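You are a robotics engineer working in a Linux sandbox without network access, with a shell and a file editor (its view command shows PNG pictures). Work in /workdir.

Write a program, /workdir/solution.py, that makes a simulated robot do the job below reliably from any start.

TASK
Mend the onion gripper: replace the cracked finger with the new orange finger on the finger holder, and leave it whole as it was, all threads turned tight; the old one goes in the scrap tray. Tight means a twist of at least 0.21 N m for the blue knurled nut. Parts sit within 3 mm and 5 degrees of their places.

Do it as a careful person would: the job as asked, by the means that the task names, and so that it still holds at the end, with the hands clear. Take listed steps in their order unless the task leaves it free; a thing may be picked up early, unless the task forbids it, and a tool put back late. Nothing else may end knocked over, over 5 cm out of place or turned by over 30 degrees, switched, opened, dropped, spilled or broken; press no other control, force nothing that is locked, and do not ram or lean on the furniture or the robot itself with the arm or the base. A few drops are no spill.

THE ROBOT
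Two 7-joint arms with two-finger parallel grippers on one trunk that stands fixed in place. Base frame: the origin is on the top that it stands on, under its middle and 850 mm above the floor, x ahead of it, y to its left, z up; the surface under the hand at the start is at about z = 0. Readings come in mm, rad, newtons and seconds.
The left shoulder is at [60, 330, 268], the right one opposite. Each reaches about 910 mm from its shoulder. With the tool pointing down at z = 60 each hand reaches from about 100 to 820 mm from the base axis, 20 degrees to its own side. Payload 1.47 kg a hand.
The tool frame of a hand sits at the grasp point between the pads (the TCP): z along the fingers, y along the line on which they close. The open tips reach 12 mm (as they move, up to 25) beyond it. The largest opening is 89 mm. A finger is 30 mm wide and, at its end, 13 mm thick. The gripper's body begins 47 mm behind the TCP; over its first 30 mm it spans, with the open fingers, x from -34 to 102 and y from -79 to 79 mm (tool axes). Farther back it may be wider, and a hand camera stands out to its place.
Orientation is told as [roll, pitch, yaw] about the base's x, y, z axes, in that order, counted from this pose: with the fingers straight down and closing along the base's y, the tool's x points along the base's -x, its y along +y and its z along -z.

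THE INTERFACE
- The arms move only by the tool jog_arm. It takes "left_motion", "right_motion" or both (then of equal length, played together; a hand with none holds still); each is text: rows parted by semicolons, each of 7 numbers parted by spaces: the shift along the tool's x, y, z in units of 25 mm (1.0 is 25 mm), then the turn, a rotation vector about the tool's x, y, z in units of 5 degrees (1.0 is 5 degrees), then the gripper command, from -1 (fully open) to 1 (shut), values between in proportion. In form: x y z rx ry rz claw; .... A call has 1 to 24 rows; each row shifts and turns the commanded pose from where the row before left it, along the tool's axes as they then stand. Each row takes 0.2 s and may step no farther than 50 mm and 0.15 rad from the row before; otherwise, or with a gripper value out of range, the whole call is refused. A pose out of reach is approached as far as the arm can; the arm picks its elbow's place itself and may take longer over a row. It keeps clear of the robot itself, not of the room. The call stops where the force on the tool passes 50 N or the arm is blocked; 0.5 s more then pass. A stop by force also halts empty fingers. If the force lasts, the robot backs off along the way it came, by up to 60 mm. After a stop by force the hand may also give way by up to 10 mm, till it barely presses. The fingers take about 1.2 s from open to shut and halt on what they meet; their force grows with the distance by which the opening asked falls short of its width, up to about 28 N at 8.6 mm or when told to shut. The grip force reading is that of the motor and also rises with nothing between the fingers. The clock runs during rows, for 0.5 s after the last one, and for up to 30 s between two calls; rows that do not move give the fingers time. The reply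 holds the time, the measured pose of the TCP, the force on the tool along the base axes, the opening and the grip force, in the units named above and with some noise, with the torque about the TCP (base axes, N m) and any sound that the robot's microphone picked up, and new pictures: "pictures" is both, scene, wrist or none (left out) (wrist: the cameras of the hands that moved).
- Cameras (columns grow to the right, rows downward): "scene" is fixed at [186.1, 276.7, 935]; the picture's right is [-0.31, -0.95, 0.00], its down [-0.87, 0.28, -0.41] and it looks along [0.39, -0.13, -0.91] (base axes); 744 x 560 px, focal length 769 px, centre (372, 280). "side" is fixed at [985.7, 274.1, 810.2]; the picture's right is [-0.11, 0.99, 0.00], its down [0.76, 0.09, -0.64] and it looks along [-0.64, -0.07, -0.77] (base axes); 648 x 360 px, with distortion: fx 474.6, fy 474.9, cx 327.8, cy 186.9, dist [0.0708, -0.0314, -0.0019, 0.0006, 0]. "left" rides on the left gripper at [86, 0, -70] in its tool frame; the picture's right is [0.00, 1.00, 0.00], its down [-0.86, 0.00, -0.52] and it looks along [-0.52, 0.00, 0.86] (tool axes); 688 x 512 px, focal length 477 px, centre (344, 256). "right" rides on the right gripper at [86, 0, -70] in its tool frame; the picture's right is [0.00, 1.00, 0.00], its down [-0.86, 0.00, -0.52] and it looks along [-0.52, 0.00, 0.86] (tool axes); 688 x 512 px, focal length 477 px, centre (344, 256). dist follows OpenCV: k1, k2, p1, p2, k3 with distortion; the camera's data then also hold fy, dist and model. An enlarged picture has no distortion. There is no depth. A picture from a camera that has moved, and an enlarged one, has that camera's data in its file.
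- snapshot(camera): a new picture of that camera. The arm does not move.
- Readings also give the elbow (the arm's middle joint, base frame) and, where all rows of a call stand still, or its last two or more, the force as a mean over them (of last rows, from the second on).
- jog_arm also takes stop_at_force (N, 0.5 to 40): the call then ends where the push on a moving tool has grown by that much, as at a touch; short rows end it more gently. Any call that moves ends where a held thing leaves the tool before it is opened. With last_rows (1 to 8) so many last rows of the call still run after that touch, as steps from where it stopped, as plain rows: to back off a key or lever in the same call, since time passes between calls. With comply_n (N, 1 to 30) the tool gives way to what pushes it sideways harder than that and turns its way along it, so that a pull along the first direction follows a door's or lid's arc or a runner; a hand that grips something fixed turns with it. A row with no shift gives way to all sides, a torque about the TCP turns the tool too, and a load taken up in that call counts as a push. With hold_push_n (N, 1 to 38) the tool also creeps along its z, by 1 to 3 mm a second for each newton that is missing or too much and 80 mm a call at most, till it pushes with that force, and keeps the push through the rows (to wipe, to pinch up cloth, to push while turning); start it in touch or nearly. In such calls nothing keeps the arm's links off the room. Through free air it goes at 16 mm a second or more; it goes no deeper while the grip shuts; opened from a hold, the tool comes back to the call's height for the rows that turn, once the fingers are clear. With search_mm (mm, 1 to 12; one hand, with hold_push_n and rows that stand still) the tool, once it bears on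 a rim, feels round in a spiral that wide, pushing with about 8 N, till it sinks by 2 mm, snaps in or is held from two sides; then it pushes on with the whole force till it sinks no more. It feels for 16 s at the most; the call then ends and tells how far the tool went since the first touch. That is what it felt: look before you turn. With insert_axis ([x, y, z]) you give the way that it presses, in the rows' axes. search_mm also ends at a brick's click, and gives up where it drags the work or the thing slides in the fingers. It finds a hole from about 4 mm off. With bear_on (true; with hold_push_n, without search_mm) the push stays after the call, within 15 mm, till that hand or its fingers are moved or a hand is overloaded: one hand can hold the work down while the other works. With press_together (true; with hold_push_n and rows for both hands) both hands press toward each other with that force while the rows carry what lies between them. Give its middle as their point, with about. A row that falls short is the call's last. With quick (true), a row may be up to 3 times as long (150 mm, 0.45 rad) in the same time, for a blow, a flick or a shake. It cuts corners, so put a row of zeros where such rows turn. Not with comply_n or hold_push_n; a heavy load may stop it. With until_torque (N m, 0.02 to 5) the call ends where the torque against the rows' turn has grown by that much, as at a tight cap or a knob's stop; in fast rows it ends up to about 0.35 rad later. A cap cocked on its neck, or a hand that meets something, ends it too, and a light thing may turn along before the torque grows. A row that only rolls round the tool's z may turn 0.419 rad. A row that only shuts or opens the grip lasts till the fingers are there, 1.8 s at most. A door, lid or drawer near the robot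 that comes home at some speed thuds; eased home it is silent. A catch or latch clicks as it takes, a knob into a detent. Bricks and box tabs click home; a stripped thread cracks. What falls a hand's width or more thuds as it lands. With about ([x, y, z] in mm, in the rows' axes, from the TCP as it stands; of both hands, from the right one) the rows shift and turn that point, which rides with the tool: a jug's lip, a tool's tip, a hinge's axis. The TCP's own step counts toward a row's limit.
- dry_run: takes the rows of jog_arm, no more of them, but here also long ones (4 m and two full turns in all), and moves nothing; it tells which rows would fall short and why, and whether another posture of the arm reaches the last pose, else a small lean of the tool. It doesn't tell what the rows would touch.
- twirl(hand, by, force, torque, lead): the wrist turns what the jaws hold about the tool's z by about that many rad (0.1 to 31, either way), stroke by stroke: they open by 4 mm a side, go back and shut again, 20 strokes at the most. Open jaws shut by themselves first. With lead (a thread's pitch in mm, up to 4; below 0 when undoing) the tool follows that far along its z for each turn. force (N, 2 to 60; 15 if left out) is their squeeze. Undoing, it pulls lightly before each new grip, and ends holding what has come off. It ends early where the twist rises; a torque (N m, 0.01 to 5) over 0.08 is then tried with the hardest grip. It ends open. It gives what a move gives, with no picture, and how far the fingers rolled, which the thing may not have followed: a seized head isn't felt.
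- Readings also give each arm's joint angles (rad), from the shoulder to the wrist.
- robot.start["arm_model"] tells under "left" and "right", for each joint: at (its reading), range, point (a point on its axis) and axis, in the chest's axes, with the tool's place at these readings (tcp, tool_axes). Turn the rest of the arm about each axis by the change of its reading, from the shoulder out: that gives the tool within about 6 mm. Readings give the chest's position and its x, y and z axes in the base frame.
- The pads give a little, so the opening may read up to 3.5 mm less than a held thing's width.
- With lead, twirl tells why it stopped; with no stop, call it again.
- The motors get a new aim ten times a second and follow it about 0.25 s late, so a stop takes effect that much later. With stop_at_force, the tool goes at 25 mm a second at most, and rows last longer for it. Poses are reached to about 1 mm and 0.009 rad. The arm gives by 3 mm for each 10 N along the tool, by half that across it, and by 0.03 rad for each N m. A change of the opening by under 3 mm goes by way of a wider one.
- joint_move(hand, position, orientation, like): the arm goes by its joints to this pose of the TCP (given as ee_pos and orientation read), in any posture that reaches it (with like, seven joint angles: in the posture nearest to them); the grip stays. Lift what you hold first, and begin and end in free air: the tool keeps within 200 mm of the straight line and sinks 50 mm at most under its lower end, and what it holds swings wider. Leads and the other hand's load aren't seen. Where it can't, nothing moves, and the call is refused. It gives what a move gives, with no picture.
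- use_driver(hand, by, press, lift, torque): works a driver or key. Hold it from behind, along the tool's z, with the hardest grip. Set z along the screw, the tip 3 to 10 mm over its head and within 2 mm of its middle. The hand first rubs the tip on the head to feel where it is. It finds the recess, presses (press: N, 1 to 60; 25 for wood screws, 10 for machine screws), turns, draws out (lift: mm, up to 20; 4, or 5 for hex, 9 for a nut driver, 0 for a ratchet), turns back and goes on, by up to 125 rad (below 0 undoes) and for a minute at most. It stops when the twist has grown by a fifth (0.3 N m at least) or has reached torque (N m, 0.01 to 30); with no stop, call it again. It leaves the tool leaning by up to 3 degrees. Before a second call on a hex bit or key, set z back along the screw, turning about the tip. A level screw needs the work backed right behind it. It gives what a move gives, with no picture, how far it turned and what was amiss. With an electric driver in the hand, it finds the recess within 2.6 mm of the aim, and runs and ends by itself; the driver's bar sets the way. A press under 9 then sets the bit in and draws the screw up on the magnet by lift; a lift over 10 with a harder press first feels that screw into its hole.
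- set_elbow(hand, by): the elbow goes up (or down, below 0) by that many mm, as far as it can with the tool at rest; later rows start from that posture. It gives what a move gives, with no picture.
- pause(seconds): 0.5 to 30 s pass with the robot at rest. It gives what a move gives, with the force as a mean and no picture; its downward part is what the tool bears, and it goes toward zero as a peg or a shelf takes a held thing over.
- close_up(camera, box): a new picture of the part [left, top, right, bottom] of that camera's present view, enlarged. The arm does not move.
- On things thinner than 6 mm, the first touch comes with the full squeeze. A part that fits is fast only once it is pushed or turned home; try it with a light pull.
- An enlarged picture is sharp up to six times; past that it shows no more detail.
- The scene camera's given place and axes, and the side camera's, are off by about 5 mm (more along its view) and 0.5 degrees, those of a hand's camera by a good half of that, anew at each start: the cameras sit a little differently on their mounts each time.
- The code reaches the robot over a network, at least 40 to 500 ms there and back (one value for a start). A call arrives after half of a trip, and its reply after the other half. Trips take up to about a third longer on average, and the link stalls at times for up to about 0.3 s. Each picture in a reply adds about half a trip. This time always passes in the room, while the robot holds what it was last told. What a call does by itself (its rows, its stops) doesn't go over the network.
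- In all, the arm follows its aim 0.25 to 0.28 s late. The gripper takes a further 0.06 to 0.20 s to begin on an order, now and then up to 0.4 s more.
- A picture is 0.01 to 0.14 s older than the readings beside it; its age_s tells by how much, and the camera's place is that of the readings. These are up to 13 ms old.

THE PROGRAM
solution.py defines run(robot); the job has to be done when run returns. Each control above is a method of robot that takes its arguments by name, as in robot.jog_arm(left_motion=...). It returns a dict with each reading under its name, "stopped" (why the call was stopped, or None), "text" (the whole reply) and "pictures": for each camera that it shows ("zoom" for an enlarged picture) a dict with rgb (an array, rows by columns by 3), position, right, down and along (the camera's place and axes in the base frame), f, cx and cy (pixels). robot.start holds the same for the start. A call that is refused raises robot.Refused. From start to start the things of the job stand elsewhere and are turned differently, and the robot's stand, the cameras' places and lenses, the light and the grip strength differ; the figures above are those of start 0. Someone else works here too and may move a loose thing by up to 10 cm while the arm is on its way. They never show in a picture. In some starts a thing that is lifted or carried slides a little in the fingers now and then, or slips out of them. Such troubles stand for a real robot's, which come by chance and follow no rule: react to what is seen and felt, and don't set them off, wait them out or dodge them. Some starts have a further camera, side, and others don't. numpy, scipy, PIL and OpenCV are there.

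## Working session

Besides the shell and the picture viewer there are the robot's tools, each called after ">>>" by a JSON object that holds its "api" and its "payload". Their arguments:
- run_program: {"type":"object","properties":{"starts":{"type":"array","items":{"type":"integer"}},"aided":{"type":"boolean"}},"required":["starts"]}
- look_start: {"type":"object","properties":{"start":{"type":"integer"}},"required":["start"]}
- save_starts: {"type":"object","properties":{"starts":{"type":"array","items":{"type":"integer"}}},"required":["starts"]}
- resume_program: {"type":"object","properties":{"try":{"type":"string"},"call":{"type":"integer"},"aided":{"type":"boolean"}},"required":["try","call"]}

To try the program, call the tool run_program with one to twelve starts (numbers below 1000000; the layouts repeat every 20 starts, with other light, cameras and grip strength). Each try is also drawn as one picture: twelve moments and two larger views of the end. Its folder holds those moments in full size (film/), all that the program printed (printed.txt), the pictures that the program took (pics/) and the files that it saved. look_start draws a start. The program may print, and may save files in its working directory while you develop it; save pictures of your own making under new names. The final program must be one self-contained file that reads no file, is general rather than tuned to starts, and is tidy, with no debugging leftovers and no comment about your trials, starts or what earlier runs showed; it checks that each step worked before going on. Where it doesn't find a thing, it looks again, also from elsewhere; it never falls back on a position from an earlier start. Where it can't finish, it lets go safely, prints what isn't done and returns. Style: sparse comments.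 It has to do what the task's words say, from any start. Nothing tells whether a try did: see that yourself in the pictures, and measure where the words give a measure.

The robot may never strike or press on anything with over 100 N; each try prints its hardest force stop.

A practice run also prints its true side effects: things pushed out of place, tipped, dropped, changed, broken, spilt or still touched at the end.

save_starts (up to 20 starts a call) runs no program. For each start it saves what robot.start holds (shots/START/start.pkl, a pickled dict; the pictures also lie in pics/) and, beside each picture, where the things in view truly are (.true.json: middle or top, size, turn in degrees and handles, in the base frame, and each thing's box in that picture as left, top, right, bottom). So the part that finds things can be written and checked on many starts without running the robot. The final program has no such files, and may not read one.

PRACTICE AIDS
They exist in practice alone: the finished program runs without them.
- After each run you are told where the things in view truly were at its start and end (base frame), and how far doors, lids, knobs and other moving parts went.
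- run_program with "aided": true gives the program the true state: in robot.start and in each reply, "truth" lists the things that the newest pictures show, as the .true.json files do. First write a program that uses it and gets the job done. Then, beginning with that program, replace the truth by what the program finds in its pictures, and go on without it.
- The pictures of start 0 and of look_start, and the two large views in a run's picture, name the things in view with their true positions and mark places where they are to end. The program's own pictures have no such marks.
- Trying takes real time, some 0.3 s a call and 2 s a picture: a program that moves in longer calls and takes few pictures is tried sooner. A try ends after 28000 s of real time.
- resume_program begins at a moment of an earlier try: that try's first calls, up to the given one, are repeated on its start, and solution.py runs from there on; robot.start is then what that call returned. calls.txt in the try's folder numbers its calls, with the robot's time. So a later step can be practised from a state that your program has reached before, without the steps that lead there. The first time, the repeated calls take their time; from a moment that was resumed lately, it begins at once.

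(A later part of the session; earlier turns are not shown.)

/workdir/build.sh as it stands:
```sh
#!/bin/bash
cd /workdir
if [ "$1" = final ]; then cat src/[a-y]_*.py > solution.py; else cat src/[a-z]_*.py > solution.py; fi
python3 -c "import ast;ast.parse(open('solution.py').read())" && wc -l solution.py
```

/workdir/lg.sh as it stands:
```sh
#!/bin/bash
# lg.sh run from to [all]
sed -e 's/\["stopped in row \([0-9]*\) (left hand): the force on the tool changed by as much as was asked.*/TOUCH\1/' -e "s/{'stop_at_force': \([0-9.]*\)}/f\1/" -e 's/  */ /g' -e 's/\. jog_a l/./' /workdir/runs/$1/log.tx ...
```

```bash
cd /workdir; cat src/f_job.py
```

```text
# ---------------------------------------------------------------- the job

SNUG, TIGHT, STANDOFF = 0.16, 0.32, 50.0
NUT_GRIP = NUT_GRIPS[0]
NUT_GRIP_HEIGHT = NUT_GRIP.height - NUT_GRIP.depth + tip_reach(NUT_GRIP.width)
PECKS = (0, 0, 0.6, -0.6, 1.2, -1.2, 0, 0.6, -0.6, 1.8, -1.8, 0)


class Job(Bench):

    @property
    def held(self):
        return self.arm.parts[0]

    @property
    def slant(self):
        return slant_of(self.held.seat)

    def check_hold(self, view):
        """See how the held part now sits in the jaws."""
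        part, best = self.held, (None, 0.0)
        wider = [((x, 0, z), (12, 6, 3, 2)) for x, z in ((0, 0), (0, 6), (6, 0), (-6, 0), (0, -6))]
        for shift, reaches in [((0, 0, 0), (4, 3, 2)), *wider]:
            found = fit([view], part.solids, view.tool @ pose(shift) @ part.seat, part.slack_in_jaws, reaches,
                        pivot=view.tool @ pose((0, 0, 18)))
            best = max(best, found, key=lambda f: f[1])
            if best[1] > 0.8:
                break
        if best[1] > 0.5:
            part.correct(best[0])

    def approach(self, tool):
        self.travel(tool)
        return self.arm.feel(tool, step=5)

    def unmoved(self, thing):
        before = thing.pose
        return self.refit(thing, [self.arm.look()]) and gap(before, thing.pose) < 6

    def hover(self, tool, height, thing):
        """Stop over a tool pose; return whether the thing there is seen where it was."""
        return self.approach(shifted(tool, height * UP)) and self.unmoved(thing)

    def choose_grasp(self, part, failed):
        """A grasp to which the hand can come from above and then along its fingers, unlike those that failed."""
        grasps = sorted(part.grasps(), key=lambda g: sum(np.linalg.norm(difference(g[0], f)) < 40 for f in failed))
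        solids, obstacles = self.hiders(part.host or part), self.obstacles(part.host or part)
        for room, margin, roll_limit in ((4, 14, 160), (0.5, 8, 180)):
            for tool, width in grasps:
                opening = min(width + margin, OPEN)
                if (all(self.is_clear(backed(tool, by), opening, solids, room) for by in (0, STANDOFF / 2))
                        and self.has_room(backed(tool, STANDOFF), opening, obstacles, room, roll_limit)):
                    return tool, width, opening
        raise Cramped(f"there is no room to take the {part.name}")

    def pick(self, part):
        """Take a part and lift it clear."""
        arm, failed = self.arm, []
        for attempt in range(6):
            if part.host is not None:
                self.locate(part.host, 110, arm.roll(self.choose_grasp(part, failed)[0]))
            elif attempt:
                self.find(part)
            tool, width, opening = self.choose_grasp(part, failed)
            grasp = inverse(part.pose) @ tool
            arm.grip(opening)
            if self.approach(backed(tool, STANDOFF)):
                if not self.unmoved(part.host or part) and attempt % 2 == 0:
                    continue
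                if arm.descend(part.pose @ grasp, (20, 5, 0), line=-tool[:3, 2]):
                    arm.grip(0)
                    if abs(arm.width - width) < 2.5 and self.draw_out(part):
                        return
                    arm.grip(opening)
                arm.feel(backed(arm.aim, STANDOFF), 12, 5)
            failed.append(tool)
        raise Cramped(f"the {part.name} could not be taken")

    def draw_out(self, part):
        """Lift the gripped part; if it sticks in its seat, set it back."""
        arm, seat, host, start = self.arm, part.seat, part.host, self.arm.aim
        arm.hold(part)
        if host is None:
            way_out = [shifted(tool, 5 * UP) for tool in (start, backed(start, STANDOFF))]
            arm.follow(arm.path(way_out, 5), stop_at_force=12)
        elif not arm.rise(part.lift):
            arm.feel(start, 8)
            part.put(seat, host)
        return part.host is arm

    def drag_out(self, part):
        """Set the shut jaws on a part that lies low and draw it toward open table; return whether there was a way."""
        arm, solids, obstacles = self.arm, self.hiders(part), self.obstacles(part)
        points, tips = apply(part.pose, skin(part.solids, 4)), corners(jaws(0))
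        top = points[points[:, 2] > points[:, 2].max() - 2].mean(axis=0)
        ways = (self.spots - top) * (1, 1, 0)
        cost = np.linalg.norm(ways, axis=1) - 3 * np.minimum(self.room_at_spots(obstacles), 50)
        for way in ways[np.argsort(cost)[:120:4]]:
            pull = 45 * unit(way)
            if min(s.distance(points + k * pull).min() for s in solids for k in (0.3, 0.6, 1)) < -1:
                continue
            for tilt, spin in ((t, s) for t in (0, 20, 35, 50) for s in (0, 180, 90, -90)):
                tool = pose(axes=turn(np.cross(UP, way), tilt)) @ downward((0, 0, 0), heading(way) + spin)
                edge = apply(tool, tips)
                tool = shifted(tool, top - edge[edge[:, 2] < edge[:, 2].min() + 1].mean(axis=0))
                if (all(self.is_clear(shifted(tool, k * pull - 3 * UP), 0, solids, 2) for k in (0, 0.5, 1))
                        and self.has_room(shifted(tool, 15 * UP), 0, obstacles, 2)):
                    arm.grip(0)
                    if self.approach(shifted(tool, 15 * UP)) and not arm.feel(shifted(tool, -12 * UP), 2, 1.5):
                        arm.feel(shifted(arm.aim, pull - UP), 10)
                    arm.rise(25)
                    arm.grip(60)
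                    part.put(shifted(part.pose, pull))
                    return True
        return False

    def let_go(self, seat, host=None):
        self.held.put(seat, host)
        self.arm.grip(self.arm.held_width + 14)
        self.arm.rise(25)

    def standing(self, yaw, tilt, place):
        """The tool pose that sets the held part down on a place."""
        tool, part = downward((0, 0, 0), yaw, tilt), self.held
        points = apply(tool @ part.seat, corners(part.solids))
        low = min(points[:, 2].min(), lowest(tool, hand_points(round(self.arm.held_width))[0]))
        return shifted(tool, place - np.r_[(points.min(axis=0) + points.max(axis=0))[:2] / 2, low])

    def touch_down(self, tool):
        """Lower the load till it rests; return whether that was at about the tool's height."""
        if self.arm.feel(shifted(tool, 13 * UP), step=5):
            self.arm.feel(shifted(tool, -6 * UP), 2.5, 1.5)
        return self.arm.pose[2, 3] - tool[2, 3] < 9

    def placings(self):
        """Yaws, tilts and bare spots for setting the held part down: a finger flat, else as upright as can be."""
        arm, part, obstacles = self.arm, self.held, self.obstacles()
        reach = np.ptp(corners(part.solids), axis=0).max() / 2 + (25 if abs(self.slant) > 60 else 0)
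        room = self.room_at_spots(obstacles) - reach
        away = np.linalg.norm(self.spots - self.stand.pose[:3, 3], axis=1)
        cost = away - 6 * np.minimum(room, 45) - 1.5 * self.margins
        spots = [self.spots[k] for k in np.argsort(cost) if room[k] > -15][:200:2]
        for steepest in (-47, -42, -36, -28):
            for spot in spots:
                tilt, yaw = self.slant, yaw_of(arm.aim) - 0.3 * arm.roll(arm.aim)
                if isinstance(part, Finger):
                    tilt = min(tilt + 84, tilt - 84, key=abs)
                    head = (downward(spot, 0, tilt) @ part.seat)[:3, 2]
                    yaw = heading(spot - self.stand.pose[:3, 3]) - heading(head)
                for spin in (0, -45, 45, -90, 90, -135, 135, 180):
                    way = yaw + spin, np.clip(tilt, steepest, 8 - steepest), spot
                    tool = self.standing(*way)
                    if self.has_room(tool, arm.held_width + 14, obstacles, 18) and self.can_retake(tool @ part.seat):
                        yield way

    def can_retake(self, frame):
        """Whether the held part, if it is a finger and is laid in this pose, can be taken again by its head."""
        if not isinstance(self.held, Finger):
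            return True
        twin = Finger("finger")
        twin.put(frame)
        try:
            return twin.is_handy(inverse(self.choose_grasp(twin, [])[0]) @ frame)
        except Cramped:
            return False

    def set_aside(self):
        for _ in range(4):
            self.check_hold(self.arm.look())
            way = next(self.placings(), None)
            if way is None:
                break
            self.travel(self.standing(*way))
            self.check_hold(self.arm.look())
            if self.touch_down(self.standing(*way)):
                self.let_go(self.held.pose)
                return
            keep = np.linalg.norm(self.spots - way[2], axis=1) > 70
            self.spots, self.margins = self.spots[keep], self.margins[keep]
            self.arm.rise(40)
        raise Trouble(f"there is no room to put the {self.held.name} down")

    def laying(self, end, tilt):
        """The tool pose that sets the held finger's tip down in one end of the tray."""
        tool = self.tray.pose @ downward((0, 0, 0), end, tilt)
        tip = apply(tool @ self.held.seat, (0, 0, -BLADE))
        return shifted(tool, apply(self.tray.pose @ flat(0, 0, 0, end), (-46, 0, TRAY_FLOOR + 1)) - tip)

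    def scrap(self):
        """Lay the held finger along the tray, tip first."""
        arm, part = self.arm, self.held
        for attempt in range(4):
            self.check_hold(arm.look())
            self.locate(self.tray, 270, arm.roll(arm.aim))
            obstacles = self.obstacles()
            tilts = [tilt for tilt in (40, 30, 15, 0, -15, -30) if 22 < tilt - self.slant < 80]
            ways = [(end, tilt) for tilt in tilts for end in (0, 180)]
            way = next((w for w in ways if self.has_room(self.laying(*w), arm.held_width + 14, obstacles, 3)), None)
            if way is None:
                raise Trouble("there is no room to reach the scrap tray")
            if (self.hover(self.laying(*way), 60, self.tray) or attempt % 2) and self.touch_down(self.laying(*way)):
                self.let_go(self.tray.pose @ flat(0, 0, 0, way[0]) @ flat(34, 0, TRAY_FLOOR, 90) @ part.rests[0])
                return
            arm.rise(40)
        raise Trouble("the cracked finger could not be laid in the tray")

    def seating(self, seat):
        return self.stand.pose @ seat @ inverse(self.held.seat)

    def line_up(self, seats, height):
        """Bring the held part over one of these seats, with the camera outward; return which."""
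        arm, obstacles = self.arm, self.obstacles()
        self.check_hold(arm.look())
        for seat in sorted(seats, key=lambda s: -(s @ inverse(self.held.seat))[:2, 0] @ s[:2, 3]):
            if self.has_room(shifted(self.seating(seat), 18 * UP), arm.held_width + 14, obstacles, 1):
                for _ in range(2):
                    self.locate(self.stand, 170, arm.roll(self.seating(seat)))
                    if self.hover(self.seating(seat), height, self.stand):
                        break
                return seat
        raise Trouble(f"there is no room to fit the {self.held.name}")

    def fit_in(self, seat, depth, spins=(0, 90, -90, 180)):
        """Lower the held part into a seat on the stand. It meets the rim at depth above the seat."""
        arm, part = self.arm, self.held
        entry = (0, 0, corners(part.solids)[:, 2].min())
        for _ in range(2):
            lined = self.line_up([seat @ flat(0, 0, 0, spin) for spin in spins], depth + 16)
            for aside in PECKS:
                view = arm.look()
                self.check_hold(view)
                self.refit(self.stand, [view], (6, 3, 2))
                tool = self.seating(lined @ flat(aside, 0))
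                if arm.descend(tool, (depth + 10, depth + 6, depth + 3), apply(part.seat, entry)):
                    arm.feel(shifted(arm.aim, -10 * UP), 3, 1.5)
                if self.sink(tool, depth):
                    self.let_go(lined, self.stand)
                    return
                arm.rise(tool[2, 3] + depth + 14 - arm.pose[2, 3])
        raise Trouble(f"the {part.name} did not go into its place")

    def sink(self, tool, depth):
        """Go on from the rim to the seat; return whether the part got there."""
        arm, near = self.arm, 2.0
        for _ in range(4):
            above = arm.pose[2, 3] - tool[2, 3]
            if above < near:
                return True
            if above < depth - 3 or isinstance(self.held, RoundPart):
                arm.feel(shifted(arm.aim, -(above + 4) * UP), 6, 3 if above > 8 else 1.5)
                if arm.pose[2, 3] - tool[2, 3] < above - 2:
                    continue
            if isinstance(self.held, Finger):
                return above < 18
            arm.follow([arm.aim] * 3, hold_push_n=5, search_mm=3)
            if "it sank" in arm.reply["text"]:
                near = 3.8
        return arm.pose[2, 3] - tool[2, 3] < near

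    def grip_nut(self, roll, height):
        """Take hold of the nut on its stud, with the wrist wound to this roll."""
        arm, stand = self.arm, self.stand
        arm.grip(NUT_GRIP.width + 12)
        for _ in range(3):
            if np.linalg.norm(arm.pose[:3, 3] - stand.pose[:3, 3] - height * UP) > 8:
                self.locate(stand, 90, roll)
                if not (self.hover(arm.rolled(stand.pose[:3, 3] + height * UP, roll), 30, stand)
                        and arm.descend(arm.rolled(stand.pose[:3, 3] + height * UP, roll), (15, 4))):
                    arm.rise(30)
                    continue
            arm.wind(roll)
            self.refit(stand, [arm.look()], (6, 3, 2))
            arm.descend(downward(stand.pose[:3, 3] + height * UP, yaw_of(arm.aim)), (0, 0))
            arm.grip(0)
            if abs(arm.width - NUT_GRIP.width) < 2.5:
                return
            arm.grip(NUT_GRIP.width + 20)
            arm.rise(50)
        raise Lost("the nut could not be gripped")

    def unscrew(self):
        """Turn the nut back, stroke by stroke, till a light pull lifts it."""
        arm, nut = self.arm, self.nut
        for stroke in range(16):
            self.grip_nut(-155, nut.seat[2, 3] + NUT_GRIP_HEIGHT)
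            if stroke == 0:
                arm.follow([arm.aim @ flat(0, 0, 0, -a) for a in (3, 6, 9, 12)])
            before = arm.aim
            arm.screw(arm.wrist - 155)
            turned = arm.aim
            seat = flat(0, 0, min(nut.seat[2, 3] + turned[2, 3] - before[2, 3], LEAD_IN + 1.5))
            nut.put(seat, self.stand)
            arm.hold(nut)
            if arm.feel(shifted(turned, 8 * UP), 4, 1.5):
                return
            nut.put(seat, self.stand)
            arm.move(turned)
        raise Trouble("the nut did not come off")

    def screw_on(self):
        """Set the held nut on the stud and run it down till it is snug."""
        arm, nut = self.arm, self.nut
        self.fit_in(NUT_LOOSE, STUD_TOP - LEAD_IN)
        for stroke in range(14):
            self.grip_nut(155, COVER_TOP + NUT_GRIP_HEIGHT + 1.5)
            free = arm.screw(310, until_torque=SNUG, **({"hold_push_n": 3} if stroke < 2 else {}))
            nut.put(flat(0, 0, max(nut.seat[2, 3] - PITCH * 310 / 360, COVER_TOP)), self.stand)
            if not free:
                break
        arm.grip(NUT_GRIP.width + 14)
        arm.rise(25)

    def tighten(self):
        arm = self.arm
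        for torque in (TIGHT, TIGHT, 0.85 * TIGHT):
            self.grip_nut(60, COVER_TOP + NUT_GRIP_HEIGHT)
            arm.reply = self.robot.twirl(hand=arm.side, by=3, force=30, torque=torque, lead=PITCH)
            arm.aim, arm.opening = arm.pose, arm.width
            if "rose to the torque" in arm.reply["text"]:
                arm.grip(NUT_GRIP.width + 14)
                arm.rise(25)
                if self.measure(self.nut) and self.seated(self.nut, NUT_SEAT):
                    return
        raise Trouble("the nut did not get tight")

    def aside(self, part):
        points = apply(part.pose, corners(part.solids))
        return (part.host is None and lean(part.pose) < 8 and part.bottom < 1
                and all(solid.distance(points).min() > 3 for solid in self.obstacles(part)))

    def in_tray(self, part):
        points = apply(inverse(self.tray.pose) @ part.pose, corners(part.solids))
        return np.all(np.abs(points).max(axis=0) < (78, 39, 40))

    def seated(self, part, seat):
        off = inverse(self.stand.pose @ seat) @ part.pose
        return gap(off, pose()) < 4 and abs(off[2, 3]) < 2.2 and lean(off) < 4.5

    def carry(self, part, deliver, arrived):
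        """Take the part and deliver it. If it falls or misses, find it and begin again."""
        for _ in range(8):
            askew = isinstance(part, RoundPart) and part.host is None and not self.aside(part)
            try:
                if part is self.nut and part.host is self.stand:
                    self.unscrew()
                else:
                    self.pick(part)
                if askew or not part.is_handy(part.seat):
                    self.set_aside()
                else:
                    deliver()
            except Lost as lost:
                print(f"Looking again: {lost}.")
                self.arm.grip(60)
            except Cramped:
                if part.bottom > 20 or not self.drag_out(part):
                    raise
            self.find(part)
            if arrived(part):
                return
        raise Trouble(f"the {part.name} did not get to its place")

    def begin(self):
        other = Arm(self.robot, "right")
        other.move(other.rolled(RIGHT_HAND_PARK, 140))
        self.survey()

    def install(self, part, seat, deliver):
        self.carry(part, deliver, lambda _: self.seated(part, seat))

    def steps(self):
        return [
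            ("find the things", self.begin),
            ("take the nut off", lambda: self.carry(self.nut, self.set_aside, self.aside)),
            ("take the cover off", lambda: self.carry(self.cover, self.set_aside, self.aside)),
            ("find the cracked finger", self.find_cracked),
            ("scrap the cracked finger", lambda: self.carry(self.old, self.scrap, self.in_tray)),
            ("fit the new finger", lambda: self.install(
                self.new, self.slot, lambda: self.fit_in(self.slot, BLADE, (0, 180)))),
            ("put the cover back", lambda: self.install(
                self.cover, COVER_SEAT, lambda: self.fit_in(COVER_SEAT, STUD_TOP - HEAD_TOP))),
            ("screw the nut on", lambda: self.install(self.nut, NUT_SEAT, self.screw_on)),
            ("tighten the nut", self.tighten)]

    def give_up(self):
        """Put down what is held and take the hand clear."""
        arm = self.arm
        with suppress(Trouble, self.robot.Refused):
            if arm.parts:
                self.set_aside()
        with suppress(Trouble, self.robot.Refused):
            if arm.parts:
                arm.feel(shifted(arm.aim, -arm.aim[2, 3] * UP), 3, 5)
                self.let_go(None)
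        with suppress(Trouble, self.robot.Refused):
            arm.grip(max(arm.width + 14, arm.opening))
            self.travel(arm.aim)


def run(robot):
    job = Job(robot)
    steps = job.steps()
    for done, (_, step) in enumerate(steps):
        try:
            step()
        except Exception as trouble:
            print(f"Stopped: {trouble}. Not done: {', '.join(name for name, _ in steps[done:])}.")
            job.give_up()
            return
    print("The onion gripper is mended.")
```

```bash
cd /workdir; cat tmp/resume_test.py; ls runs | tail -20; for s in 7 14 5 8; do echo "=== $s"; grep -n "slipped\|FORCED\|RELEASE\|TEST" runs/036_start$s/log.txt | cut -c1-200 | head -30; done
```

```text
def _release(j, rng):
    arm, part, obstacles = j.arm, j.held, j.obstacles()
    for _ in range(3000):
        p = j.stand.pose[:3, 3] + np.r_[rng.uniform(-170, 170, 2), 0]
        d = min(s.distance(p[None] + UP)[0] for s in obstacles)
        near = np.argmin(np.linalg.norm(j.spots - p, axis=1))
        rim = j.margins[near] - 0.3 * np.linalg.norm(j.spots[near] - p)
        if not (-8 < d < 22 if part is j.nut else 10 < d < 45) or rim < (60 if part is j.nut else 85): continue
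        for h in (18, 40, 60, 90):
            for yaw in rng.permutation(12) * 30:
                tool = j.standing(yaw, 0, p + h * UP)
                pts = apply(tool @ part.seat, skin(part.solids))
                if min(s.distance(pts).min() for s in obstacles) > 3 and j.has_room(tool, arm.held_width + 14, obstacles, 4):
                    j.approach(tool); part.put(part.fallen); arm.grip(arm.held_width + 14); arm.rise(25); arm.grip(60)
                    return
    raise Trouble("no release place")

def _run(robot):
    j = Job(robot); rng = np.random.default_rng(); j.begin()
    part = j.nut if rng.random() < CASE else j.new
    j.new.homes = [(SPARE_SEAT, j.holder)]
    drags = []; d0 = Job.drag_out
    def spy_drag(self, q): r = d0(self, q); drags.append(r); return r
    Job.drag_out = spy_drag
    for k in range(3):
        n0 = _S["n"]
        try:
            state = []
            j.carry(part, lambda: (state.append(1), _release(j, rng)), lambda q: bool(state))
            if part.bottom < 20:
                before = vs(part)[:100]; r = j.drag_out(part); j.find(part); builtins.print("  forced drag from", before)
            builtins.print(k, "calls", _S["n"] - n0, "drags", drags, "-> now", vs(part)[:100]); drags.clear()
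        except Trouble as e:
            builtins.print(k, "FAILED", e, "drags", drags, vs(part)[:100]); _S["failed"] = True
            return
032_start145
032_start146
032_start147
032_start150
032_start156
033_start156
034_start147
035_start1
035_start16
035_start19
035_start2
035_start5
035_start7
036_start1
036_start14
036_start16
036_start19
036_start5
036_start7
036_start8
=== 7
296: 675.4 #301   PRINT Looking again: the nut slipped out of the jaws. 
=== 14
178: 328.1 #173   PRINT Looking again: the nut slipped out of the jaws. 
229: 433.8 #224   PRINT Looking again: the nut slipped out of the jaws. 
400: 815.9 #391   PRINT Looking again: the nut slipped out of the jaws. 
=== 5
90: 220.2 #91   PRINT Looking again: the new finger slipped out of the jaws. 
164: 397.1 #167   PRINT Looking again: the new finger slipped out of the jaws. 
=== 8
96: 251.8 #92   PRINT Looking again: the new finger slipped out of the jaws. 
121: 324.8 #117   PRINT Looking again: the new finger slipped out of the jaws. 
```

```bash
cd /workdir; ./lg.sh 036_start7 285 303 230 | grep -v "dry:"; echo ======; ./lg.sh 036_start14 160 175 230 | grep -v "dry:"; echo =====; ./lg.sh 036_start14 212 226 230 | grep -v "dry:"
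```

```text
 646.1 #285 . [575.1, 228.5, 198.9] [ 0. 0. 109.] F [1.2, 0.7, -0.4] Tz 0.01 w 59.6 j6 1.1 j7 -0.993 el 546 
 646.1 #286 measure share 0.86 True nut [558.1 267.5 3.5 y6 l0.0] err [-0.9 -1.5 0.5] true yaw -179.0 tilt 27
 646.1 #286 spot share 0.86 True nut [558.1 267.5 3.5 y6 l0.0] err [-0.9 -1.5 0.5] true yaw -179.0 tilt 27
 646.1 #286 > carry nut
 646.1 #286 > pick nut
 651.0 #288 . [575.1, 228.4, 198.8] [ 0. 0. 109.2] F [-0.6, 0.9, 0.7] Tz 0.03 w 43.5 j6 1.1 j7 -0.99 el 546 
 652.4 #289 . [559.2, 266.6, 199.6] [ 0. 0. 106.2] F [0.2, 0.2, -0.1] Tz 0.01 w 43.5 j6 1.0 j7 -1.127 el 551 
 657.8 #290 . f4.0 [559.7, 266.3, 78.7] [ 0. -0.1 106.2] F [1.1, 0.1, 0.2] Tz 0.0 w 43.5 j6 0.7 j7 -1.073 el 530 
 657.8 #291 refit share 0.86 True nut [558.1 268.1 3.5 y6 l0.0] err [-0.9 -0.9 0.5] true yaw -179.0 tilt 27
 660.3 #292 . f4.0 [559.8, 268.4, 48.5] [ 0. -0.1 106.2] F [-0.7, -0.8, 0.0] Tz -0.03 w 43.5 j6 0.7 j7 -1.059 el 520 
 661.7 #293 . f4.0 [558.8, 267.2, 35.4] [ 0. -0.1 106.2] F [-0.3, 0.3, -0.3] Tz 0.01 w 43.5 j6 0.6 j7 -1.049 el 517 
 662.7 #294 . f4.0 [557.7, 268.7, 29.8] [ 0. -0.1 106.2] F [-0.1, -0.1, -0.4] Tz -0.02 w 43.5 j6 0.6 j7 -1.047 el 513 
 664.4 #295 . [557.7, 268.6, 29.8] [ 0. -0.1 106.2] F [0.3, 0.2, 0.3] Tz 0.0 w 30.2 j6 0.6 j7 -1.047 el 513 
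 667.4 #296 . f12 [557.4, 268.2, 85.2] [ 0. -0.1 106.2] F [0.2, -0.6, -0.3] Tz 0.03 w 30.2 j6 0.7 j7 -1.08 el 531 
 667.4 #296 > set_aside
 667.4 #297 check_hold share 0.43 held [-0.6 -0.3 -26.3 y-100 l0.1] nut [557.8 267.7 58.9 y6 l0.0] err [-0.2 -0.3 -0.1] true yaw -179.0 tilt 26
 672.6 #299 . [588.7, 195.0, 198.5] [ -0.1 -0.1 126.2] F [0.7, -0.4, -0.6] Tz -0.01 w 30.2 j6 1.1 j7 -0.625 el 535 
 672.6 #300 check_hold share 0.55 held [-0.6 0.7 -25.4 y-100 l0.1] nut [588.5 194.1 173.1 y26 l0.1] err [ 0.5 -0.9 2.1] true yaw -159.0 tilt 26
 675.4 #301 . f4.0 [588.6, 194.4, 163.3] [ -0.1 -0.1 126.1] F [0.6, -0.6, 0.1] Tz 0.01 w 0.0 j6 1.0 j7 -0.616 el 530 ['heard: thud', 'stopped in row 9 (left hand): the held thing left the tool; cp is now the measured one']
 675.4 #301 PRINT Looking again: the nut slipped out of the jaws. 
 677.0 #302 . [589.1, 194.5, 162.7] [ -0.1 -0.1 126.1] F [-0.2, 0.5, 0.1] Tz -0.01 w 59.5 j6 1.0 j7 -0.616 el 530 
 677.0 #302 > find nut
 678.3 #303 . [616.4, 165.5, 200.7] [ -0.1 -0.2 133.6] F [-0.3, -0.7, 0.9] Tz 0.02 w 59.5 j6 1.2 j7 -0.445 el 517 
======
 304.9 #161 . [413.4, 537.3, 201.2] [ -0.1 0. -149.9] F [-0.4, -0.5, -0.5] Tz 0.01 w 42.5 j6 1.0 j7 -0.009 el 565 
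 304.9 #162 measure share 1.00 True nut [382.0 506.8 14.4 y-142 l90.0] err [-0.9 0.1 -0.6] true yaw 37.0 tilt 90
 304.9 #162 > pick nut
 309.7 #164 . [413.3, 537.2, 201.2] [ -0.1 0. -150. ] F [-0.1, -0.1, 0.3] Tz 0.0 w 42.5 j6 1.0 j7 -0.01 el 565 
 312.7 #165 . [375.7, 516.4, 201.7] [ -0.3 0.1 127.3] F [-0.5, -0.7, -0.3] Tz 0.03 w 42.5 j6 1.0 j7 -1.426 el 563 
 318.1 #166 . f4.0 [376.8, 515.9, 85.9] [ -0.2 0.1 127.5] F [0.5, -0.5, -0.3] Tz -0.03 w 42.5 j6 0.6 j7 -1.436 el 563 
 318.9 #167 . f4.0 [376.4, 516.2, 80.7] [ -0.2 0.1 127.5] F [-0.1, -0.2, 0.9] Tz -0.01 w 42.5 j6 0.6 j7 -1.438 el 566 
 318.9 #168 refit share 1.00 True nut [382.3 507.3 14.4 y-143 l90.0] err [-0.6 0.6 -0.6] true yaw 37.0 tilt 90
 321.3 #169 . f4.0 [377.3, 517.0, 50.3] [ -0.1 0. 127. ] F [-0.1, 0.6, 0.0] Tz -0.01 w 42.5 j6 0.5 j7 -1.463 el 559 
 322.7 #170 . f4.0 [376.5, 515.5, 35.0] [ -0.1 0. 127. ] F [0.1, 0.0, -0.3] Tz 0.0 w 42.5 j6 0.4 j7 -1.47 el 559 
 323.7 #171 . f4.0 [375.6, 514.9, 30.1] [ -0.1 0. 127. ] F [-0.1, -0.2, -1.1] Tz 0.01 w 42.5 j6 0.4 j7 -1.471 el 557 
 325.0 #172 . [375.6, 514.9, 30.1] [ -0.1 0.1 127. ] F [-0.6, -0.1, 0.0] Tz -0.02 w 29.1 j6 0.4 j7 -1.471 el 557 
 328.1 #173 . f12 [375.8, 514.7, 80.8] [ -0.2 0.1 127. ] F [1.1, 0.0, 0.0] Tz -0.03 w 0.0 j6 0.6 j7 -1.443 el 564 ['stopped in row 12 (left hand): the held thing left the tool; cp is now the measured one']
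 328.1 #173 PRINT Looking again: the nut slipped out of the jaws. 
 329.9 #174 . [375.9, 514.7, 80.9] [ -0.2 0.1 127. ] F [0.4, 0.2, -0.1] Tz -0.01 w 60.1 j6 0.6 j7 -1.443 el 564 
 329.9 #174 > find nut
 331.6 #175 . [396.3, 479.5, 200.4] [ 0. -0.4 114. ] F [0.6, -0.7, -0.2] Tz -0.01 w 60.1 j6 1.0 j7 -1.538 el 561 
=====
 413.8 #213 . [334.4, 387.6, 201.0] [ -0.3 -0.1 -167.5] F [-0.1, 0.5, 0.1] Tz 0.02 w 42.9 j6 1.1 j7 -0.188 el 528 
 415.0 #214 . [295.8, 380.2, 201.6] [ -0.1 0.2 -162. ] F [0.1, -0.3, 0.6] Tz 0.0 w 42.9 j6 1.2 j7 -0.126 el 494 
 420.4 #215 . f4.0 [295.0, 380.1, 83.7] [ -0.1 0. -162.1] F [-0.5, 1.0, 0.3] Tz 0.03 w 42.9 j6 0.7 j7 -0.134 el 536 
 421.2 #216 . f4.0 [295.1, 379.8, 79.4] [ -0.1 0. -162.1] F [-0.9, -0.4, -0.7] Tz -0.03 w 42.9 j6 0.7 j7 -0.134 el 537 
 421.2 #217 refit share 1.00 True nut [294.1 380.2 0.0 y-72 l0.0] err [ 0.1 -0.8 -0. ] true yaw 32.0 tilt 0
 423.6 #218 . f4.0 [294.3, 379.0, 49.0] [ -0.1 0. -162.1] F [-0.2, -0.5, 0.3] Tz -0.02 w 42.9 j6 0.5 j7 -0.129 el 552 
 425.0 #219 . f4.0 [293.9, 380.4, 32.8] [ -0.1 0. -162.1] F [-0.1, -0.5, -0.9] Tz 0.01 w 42.9 j6 0.4 j7 -0.131 el 559 
 426.0 #220 . f4.0 [293.5, 380.2, 28.2] [ -0.1 0. -162.1] F [0.7, -0.5, -0.3] Tz 0.0 w 42.9 j6 0.4 j7 -0.127 el 561 
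 427.4 #221 . [293.4, 380.3, 28.2] [ -0.1 0. -162.1] F [0.3, 0.0, 0.7] Tz 0.03 w 29.0 j6 0.4 j7 -0.127 el 561 
 430.4 #222 . f12 [294.2, 380.1, 82.5] [ -0.1 0.1 -162.1] F [0.2, 0.0, -0.3] Tz 0.03 w 29.0 j6 0.7 j7 -0.127 el 537 
 433.8 #224 . [294.3, 379.7, 177.3] [ -0.1 0.1 -162.1] F [0.5, 0.9, 0.2] Tz 0.0 w 0.0 j6 1.1 j7 -0.127 el 496 ['heard: thud', 'stopped in row 12 (left hand): the held thing left the tool; cp is now the measured one']
 433.8 #224 PRINT Looking again: the nut slipped out of the jaws. 
 435.6 #225 . [294.3, 379.7, 177.2] [ -0.1 0. -162.1] F [-0.9, -0.3, 0.3] Tz 0.03 w 60.3 j6 1.1 j7 -0.127 el 496 
 435.6 #225 > find nut
 436.8 #226 . [334.1, 387.7, 200.6] [ 0. -0.1 -167.9] F [-0.3, -0.3, 0.7] Tz 0.0 w 60.3 j6 1.1 j7 -0.188 el 526 
```

```bash
cd /workdir; ./lg.sh 036_start5 78 93 230 | grep -v "dry:"; echo ======; ./lg.sh 036_start5 155 168 230 | grep -v "dry:"; echo =====; ./lg.sh 036_start8 80 94 230 | grep -v "dry:"; echo ====;  ./lg.sh 036_start8 105 118 230 | grep -v "dry:"
```

```text
 208.5 #78 . f4.0 [495.1, 244.9, 50.3] [-1.9 0.9 63.4] F [-0.6, 0.4, 0.7] Tz -0.01 w 33.7 j6 0.6 j7 -2.145 el 539 
 210.1 #79 . f4.0 [497.4, 243.3, 34.8] [-1.9 0.9 63.4] F [-0.2, 0.0, 0.5] Tz 0.02 w 33.7 j6 0.6 j7 -2.192 el 530 
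 211.1 #80 . f4.0 [497.3, 243.9, 28.4] [-1.9 0.9 63.4] F [-0.1, 0.1, -0.8] Tz -0.02 w 33.7 j6 0.5 j7 -2.211 el 528 
 212.5 #81 . [497.5, 243.8, 28.5] [-1.9 0.9 63.4] F [0.7, 0.5, -0.1] Tz 0.0 w 20.4 j6 0.5 j7 -2.211 el 528 
 215.5 #82 . f12 [496.3, 245.0, 83.5] [-1.9 0.8 63.4] F [0.3, -0.5, -0.3] Tz -0.01 w 19.8 j6 0.7 j7 -2.061 el 550 
 215.5 #82 > set_aside
 215.5 #83 check_hold share 1.00 held [-29.3 0.3 -20.3 y-90 l85.6] new finger [483.4 218.4 63.6 y-27 l84.8] err [ 0.7 0.8 -1.2] true yaw 153.0 tilt 84
 220.2 #91 . [496.2, 244.5, 202.0] [-2. 0.9 63.5] F [0.2, -1.2, 0.1] Tz 0.02 w 0.1 j6 1.0 j7 -1.787 el 563 ['heard: thud', 'stopped in row 14 (left hand): the held thing left the tool; cp is now the measured one']
 220.2 #91 PRINT Looking again: the new finger slipped out of the jaws. 
 221.8 #92 . [495.8, 244.5, 202.2] [-2. 0.9 63.5] F [0.1, 0.1, 0.6] Tz -0.02 w 59.4 j6 1.0 j7 -1.784 el 563 
 221.8 #92 > find new finger
 223.1 #93 . [483.8, 240.8, 201.2] [ 0.1 -0.2 48. ] F [-0.5, 0.4, -0.1] Tz -0.02 w 59.4 j6 1.0 j7 -1.993 el 564 
======
 388.3 #155 . f4.0 [651.9, 258.0, 39.3] [ 6. -0.6 13.9] F [0.3, -1.4, 0.3] Tz -0.04 w 40.8 j6 1.5 j7 -2.094 el 330 
 389.3 #156 . f4.0 [651.4, 257.9, 34.8] [ 6. -0.6 13.9] F [-0.3, -0.1, -0.8] Tz -0.01 w 41.2 j6 1.5 j7 -2.093 el 329 
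 390.5 #157 . [651.5, 257.9, 34.7] [ 6. -0.6 13.9] F [0.2, 0.3, 0.3] Tz 0.01 w 28.9 j6 1.5 j7 -2.091 el 328 
 393.7 #158 . f12 [653.4, 254.2, 89.2] [ 6. -0.6 13.9] F [-0.2, -0.4, -0.4] Tz 0.04 w 28.9 j6 1.6 j7 -2.11 el 350 
 393.7 #158 > set_aside
 393.7 #159 check_hold share 0.81 held [-4.0 0.1 -27.8 y90 l85.8] new finger [649.0 256.3 61.5 y104 l85.1] err [ 3. 1.8 -2.2] true yaw 103.0 tilt 84
 397.1 #167 . [652.7, 254.2, 140.1] [ 6. -0.7 13.9] F [-0.1, 0.2, 0.5] Tz -0.03 w 0.0 j6 1.6 j7 -2.135 el 371 ['stopped in row 7 (left hand): the held thing left the tool; cp is now the measured one']
 397.1 #167 PRINT Looking again: the new finger slipped out of the jaws. 
 398.9 #168 . [653.0, 254.6, 139.4] [ 5.9 -0.7 13.9] F [0.2, 0.1, -0.5] Tz -0.04 w 59.6 j6 1.6 j7 -2.136 el 370 
 398.9 #168 > find new finger
=====
 227.4 #80 measure share 0.88 True new finger [472.9 227.1 11.0 y-59 l90.9] err [-0.6 0.4 1.5] true yaw 120.0 tilt 90
 227.4 #80 spot share 0.88 True new finger [472.9 227.1 11.0 y-59 l90.9] err [-0.6 0.4 1.5] true yaw 120.0 tilt 90
 227.4 #80 > pick new finger
 229.7 #82 . [471.3, 265.3, 200.3] [ 0. 0. -38.8] F [-1.2, -0.1, 0.7] Tz -0.01 w 41.5 j6 1.0 j7 2.758 el 559 
 233.6 #83 . [424.7, 202.4, 206.3] [ 5.6 45.5 -145.3] F [-0.4, -0.9, 0.1] Tz 0.02 w 41.5 j6 1.0 j7 2.061 el 548 
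 234.8 #84 . set_e l {'hand': 'left', 'by': 300} [424.7, 202.4, 206.3] [ 5.5 45.5 -145.5] F [0.0, 0.0, 0.6] Tz -0.01 w 41.5 j6 0.9 j7 2.021 el 553 ['left hand out of reach, approached as far as the arm can: row 1']
 240.3 #85 . f4.0 [423.6, 201.5, 89.0] [ 5.5 45.5 -145.5] F [0.0, 0.5, 0.2] Tz 0.01 w 41.5 j6 0.7 j7 2.501 el 560 
 241.8 #86 . f4.0 [424.9, 202.0, 69.0] [ 5.5 45.5 -145.5] F [0.3, 0.0, -0.1] Tz -0.01 w 41.5 j6 0.7 j7 2.595 el 559 
 241.8 #87 refit share 0.82 True new finger [471.9 226.5 11.0 y-60 l90.9] err [-1.5 -0.3 1.5] true yaw 120.0 tilt 90
 244.5 #88 . f4.0 [442.9, 210.7, 49.0] [ 5.5 45.5 -145.5] F [-0.2, 0.3, 0.1] Tz -0.02 w 41.5 j6 0.6 j7 2.693 el 553 
 246.0 #89 . f4.0 [450.6, 215.6, 36.5] [ 5.5 45.5 -145.5] F [0.2, -0.8, 0.3] Tz -0.03 w 41.5 j6 0.5 j7 2.758 el 549 
 247.1 #90 . f4.0 [455.1, 217.6, 32.3] [ 5.5 45.5 -145.5] F [-0.5, 0.5, 0.0] Tz 0.02 w 41.5 j6 0.5 j7 2.78 el 543 
 248.6 #91 . [455.1, 217.4, 32.8] [ 5.5 45.5 -145.5] F [0.4, 0.7, 1.1] Tz 0.01 w 28.3 j6 0.5 j7 2.777 el 543 
 251.8 #92 . f12 [428.3, 205.1, 65.7] [ 5.5 45.5 -145.5] F [0.3, 0.3, 1.0] Tz 0.03 w 0.0 j6 0.7 j7 2.609 el 562 ['stopped in row 13 (left hand): the held thing left the tool; cp is now the measured one']
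 251.8 #92 PRINT Looking again: the new finger slipped out of the jaws. 
 253.7 #93 . [428.4, 205.1, 65.8] [ 5.5 45.5 -145.5] F [0.6, -0.3, -0.3] Tz 0.0 w 59.3 j6 0.7 j7 2.609 el 562 
 253.7 #93 > find new finger
 256.7 #94 . [525.2, 272.7, 206.7] [ 0.1 0. -127.2] F [-0.1, -1.3, -0.4] Tz -0.02 w 59.3 j6 1.0 j7 0.962 el 559 
====
 298.0 #105 . [512.9, 203.6, 201.6] [ 0. -0.2 134.4] F [-0.2, 0.4, 0.3] Tz -0.01 w 41.1 j6 1.1 j7 -0.176 el 539 
 301.6 #106 . [401.6, 190.0, 207.1] [ 12.3 52.1 -139.8] F [0.2, 1.1, 0.4] Tz -0.03 w 41.1 j6 1.0 j7 2.255 el 552 
 302.6 #107 . set_e l {'hand': 'left', 'by': 300} [401.9, 190.4, 207.1] [ 12.2 52. -139.9] F [0.7, -0.2, 0.4] Tz -0.01 w 41.1 j6 1.0 j7 2.253 el 552 ['left hand out of reach, approached as far as the arm can: row 1']
 308.1 #108 . f4.0 [402.9, 189.6, 87.0] [ 12.2 52.1 -139.8] F [-0.5, -0.3, -0.4] Tz 0.0 w 41.1 j6 0.9 j7 2.742 el 563 
 309.8 #109 . f4.0 [402.3, 189.7, 63.4] [ 12.2 52.1 -139.9] F [-0.2, 0.5, -0.1] Tz -0.01 w 41.1 j6 0.8 j7 2.852 el 560 
 309.8 #110 refit share 0.73 True new finger [455.9 214.7 11.3 y-59 l84.8] err [-1.5 -1.3 1.4] true yaw 120.0 tilt 84
 312.6 #111 . f4.0 [423.6, 199.5, 45.2] [ 12.2 52.1 -139.9] F [-0.1, -0.4, -0.6] Tz 0.0 w 41.1 j6 0.7 j7 2.937 el 551 
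 314.0 #112 . f4.0 [432.5, 204.8, 35.4] [ 12.2 52. -139.9] F [0.0, 0.4, 0.4] Tz -0.02 w 41.1 j6 0.7 j7 2.99 el 544 
 315.1 #113 . f4.0 [436.4, 205.8, 32.5] [ 12.2 52.1 -139.9] F [0.4, 0.9, -0.1] Tz -0.01 w 41.1 j6 0.7 j7 3.005 el 543 
 316.6 #114 . [436.3, 205.8, 32.7] [ 12.2 52.1 -139.9] F [-0.2, 0.8, 2.2] Tz 0.01 w 28.9 j6 0.7 j7 3.004 el 543 
 320.0 #115 . f12 [401.0, 189.8, 67.9] [ 12.1 52.1 -139.9] F [0.9, 0.1, -0.5] Tz -0.02 w 28.9 j6 0.8 j7 2.829 el 560 
 324.8 #117 . [402.2, 189.8, 244.0] [ 12.2 52.1 -139.9] F [-0.9, 0.3, 0.0] Tz -0.03 w 0.0 j6 1.3 j7 2.182 el 531 ['heard: thud, thud', 'stopped in row 20 (left hand): the held thing left the tool; cp is now the measured one']
 324.8 #117 PRINT Looking again: the new finger slipped out of the jaws. 
 326.5 #118 . [402.1, 190.0, 243.7] [ 12.2 52.1 -139.9] F [0.2, -0.7, 0.2] Tz -0.01 w 59.5 j6 1.3 j7 2.182 el 531 
 326.5 #118 > find new finger
```

```bash
cd /workdir; ./build.sh; tail -5 solution.py | cut -c1-150
```

```text
1495 solution.py
                    log("TWIST", way, tz, round(yaw_of(j.arm.pose), 2), [x["yaw"] for x in _S["truth"] if x["name"] in ("blue knurled nut", "onion gri
                    if way > 0 and abs(tz) > 0.26: break
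            j.arm.grip(45); j.arm.rise(30)
        except Exception: log(traceback.format_exc())
    pickle.dump(_S["shots"], open("shots.pkl", "wb"))
```

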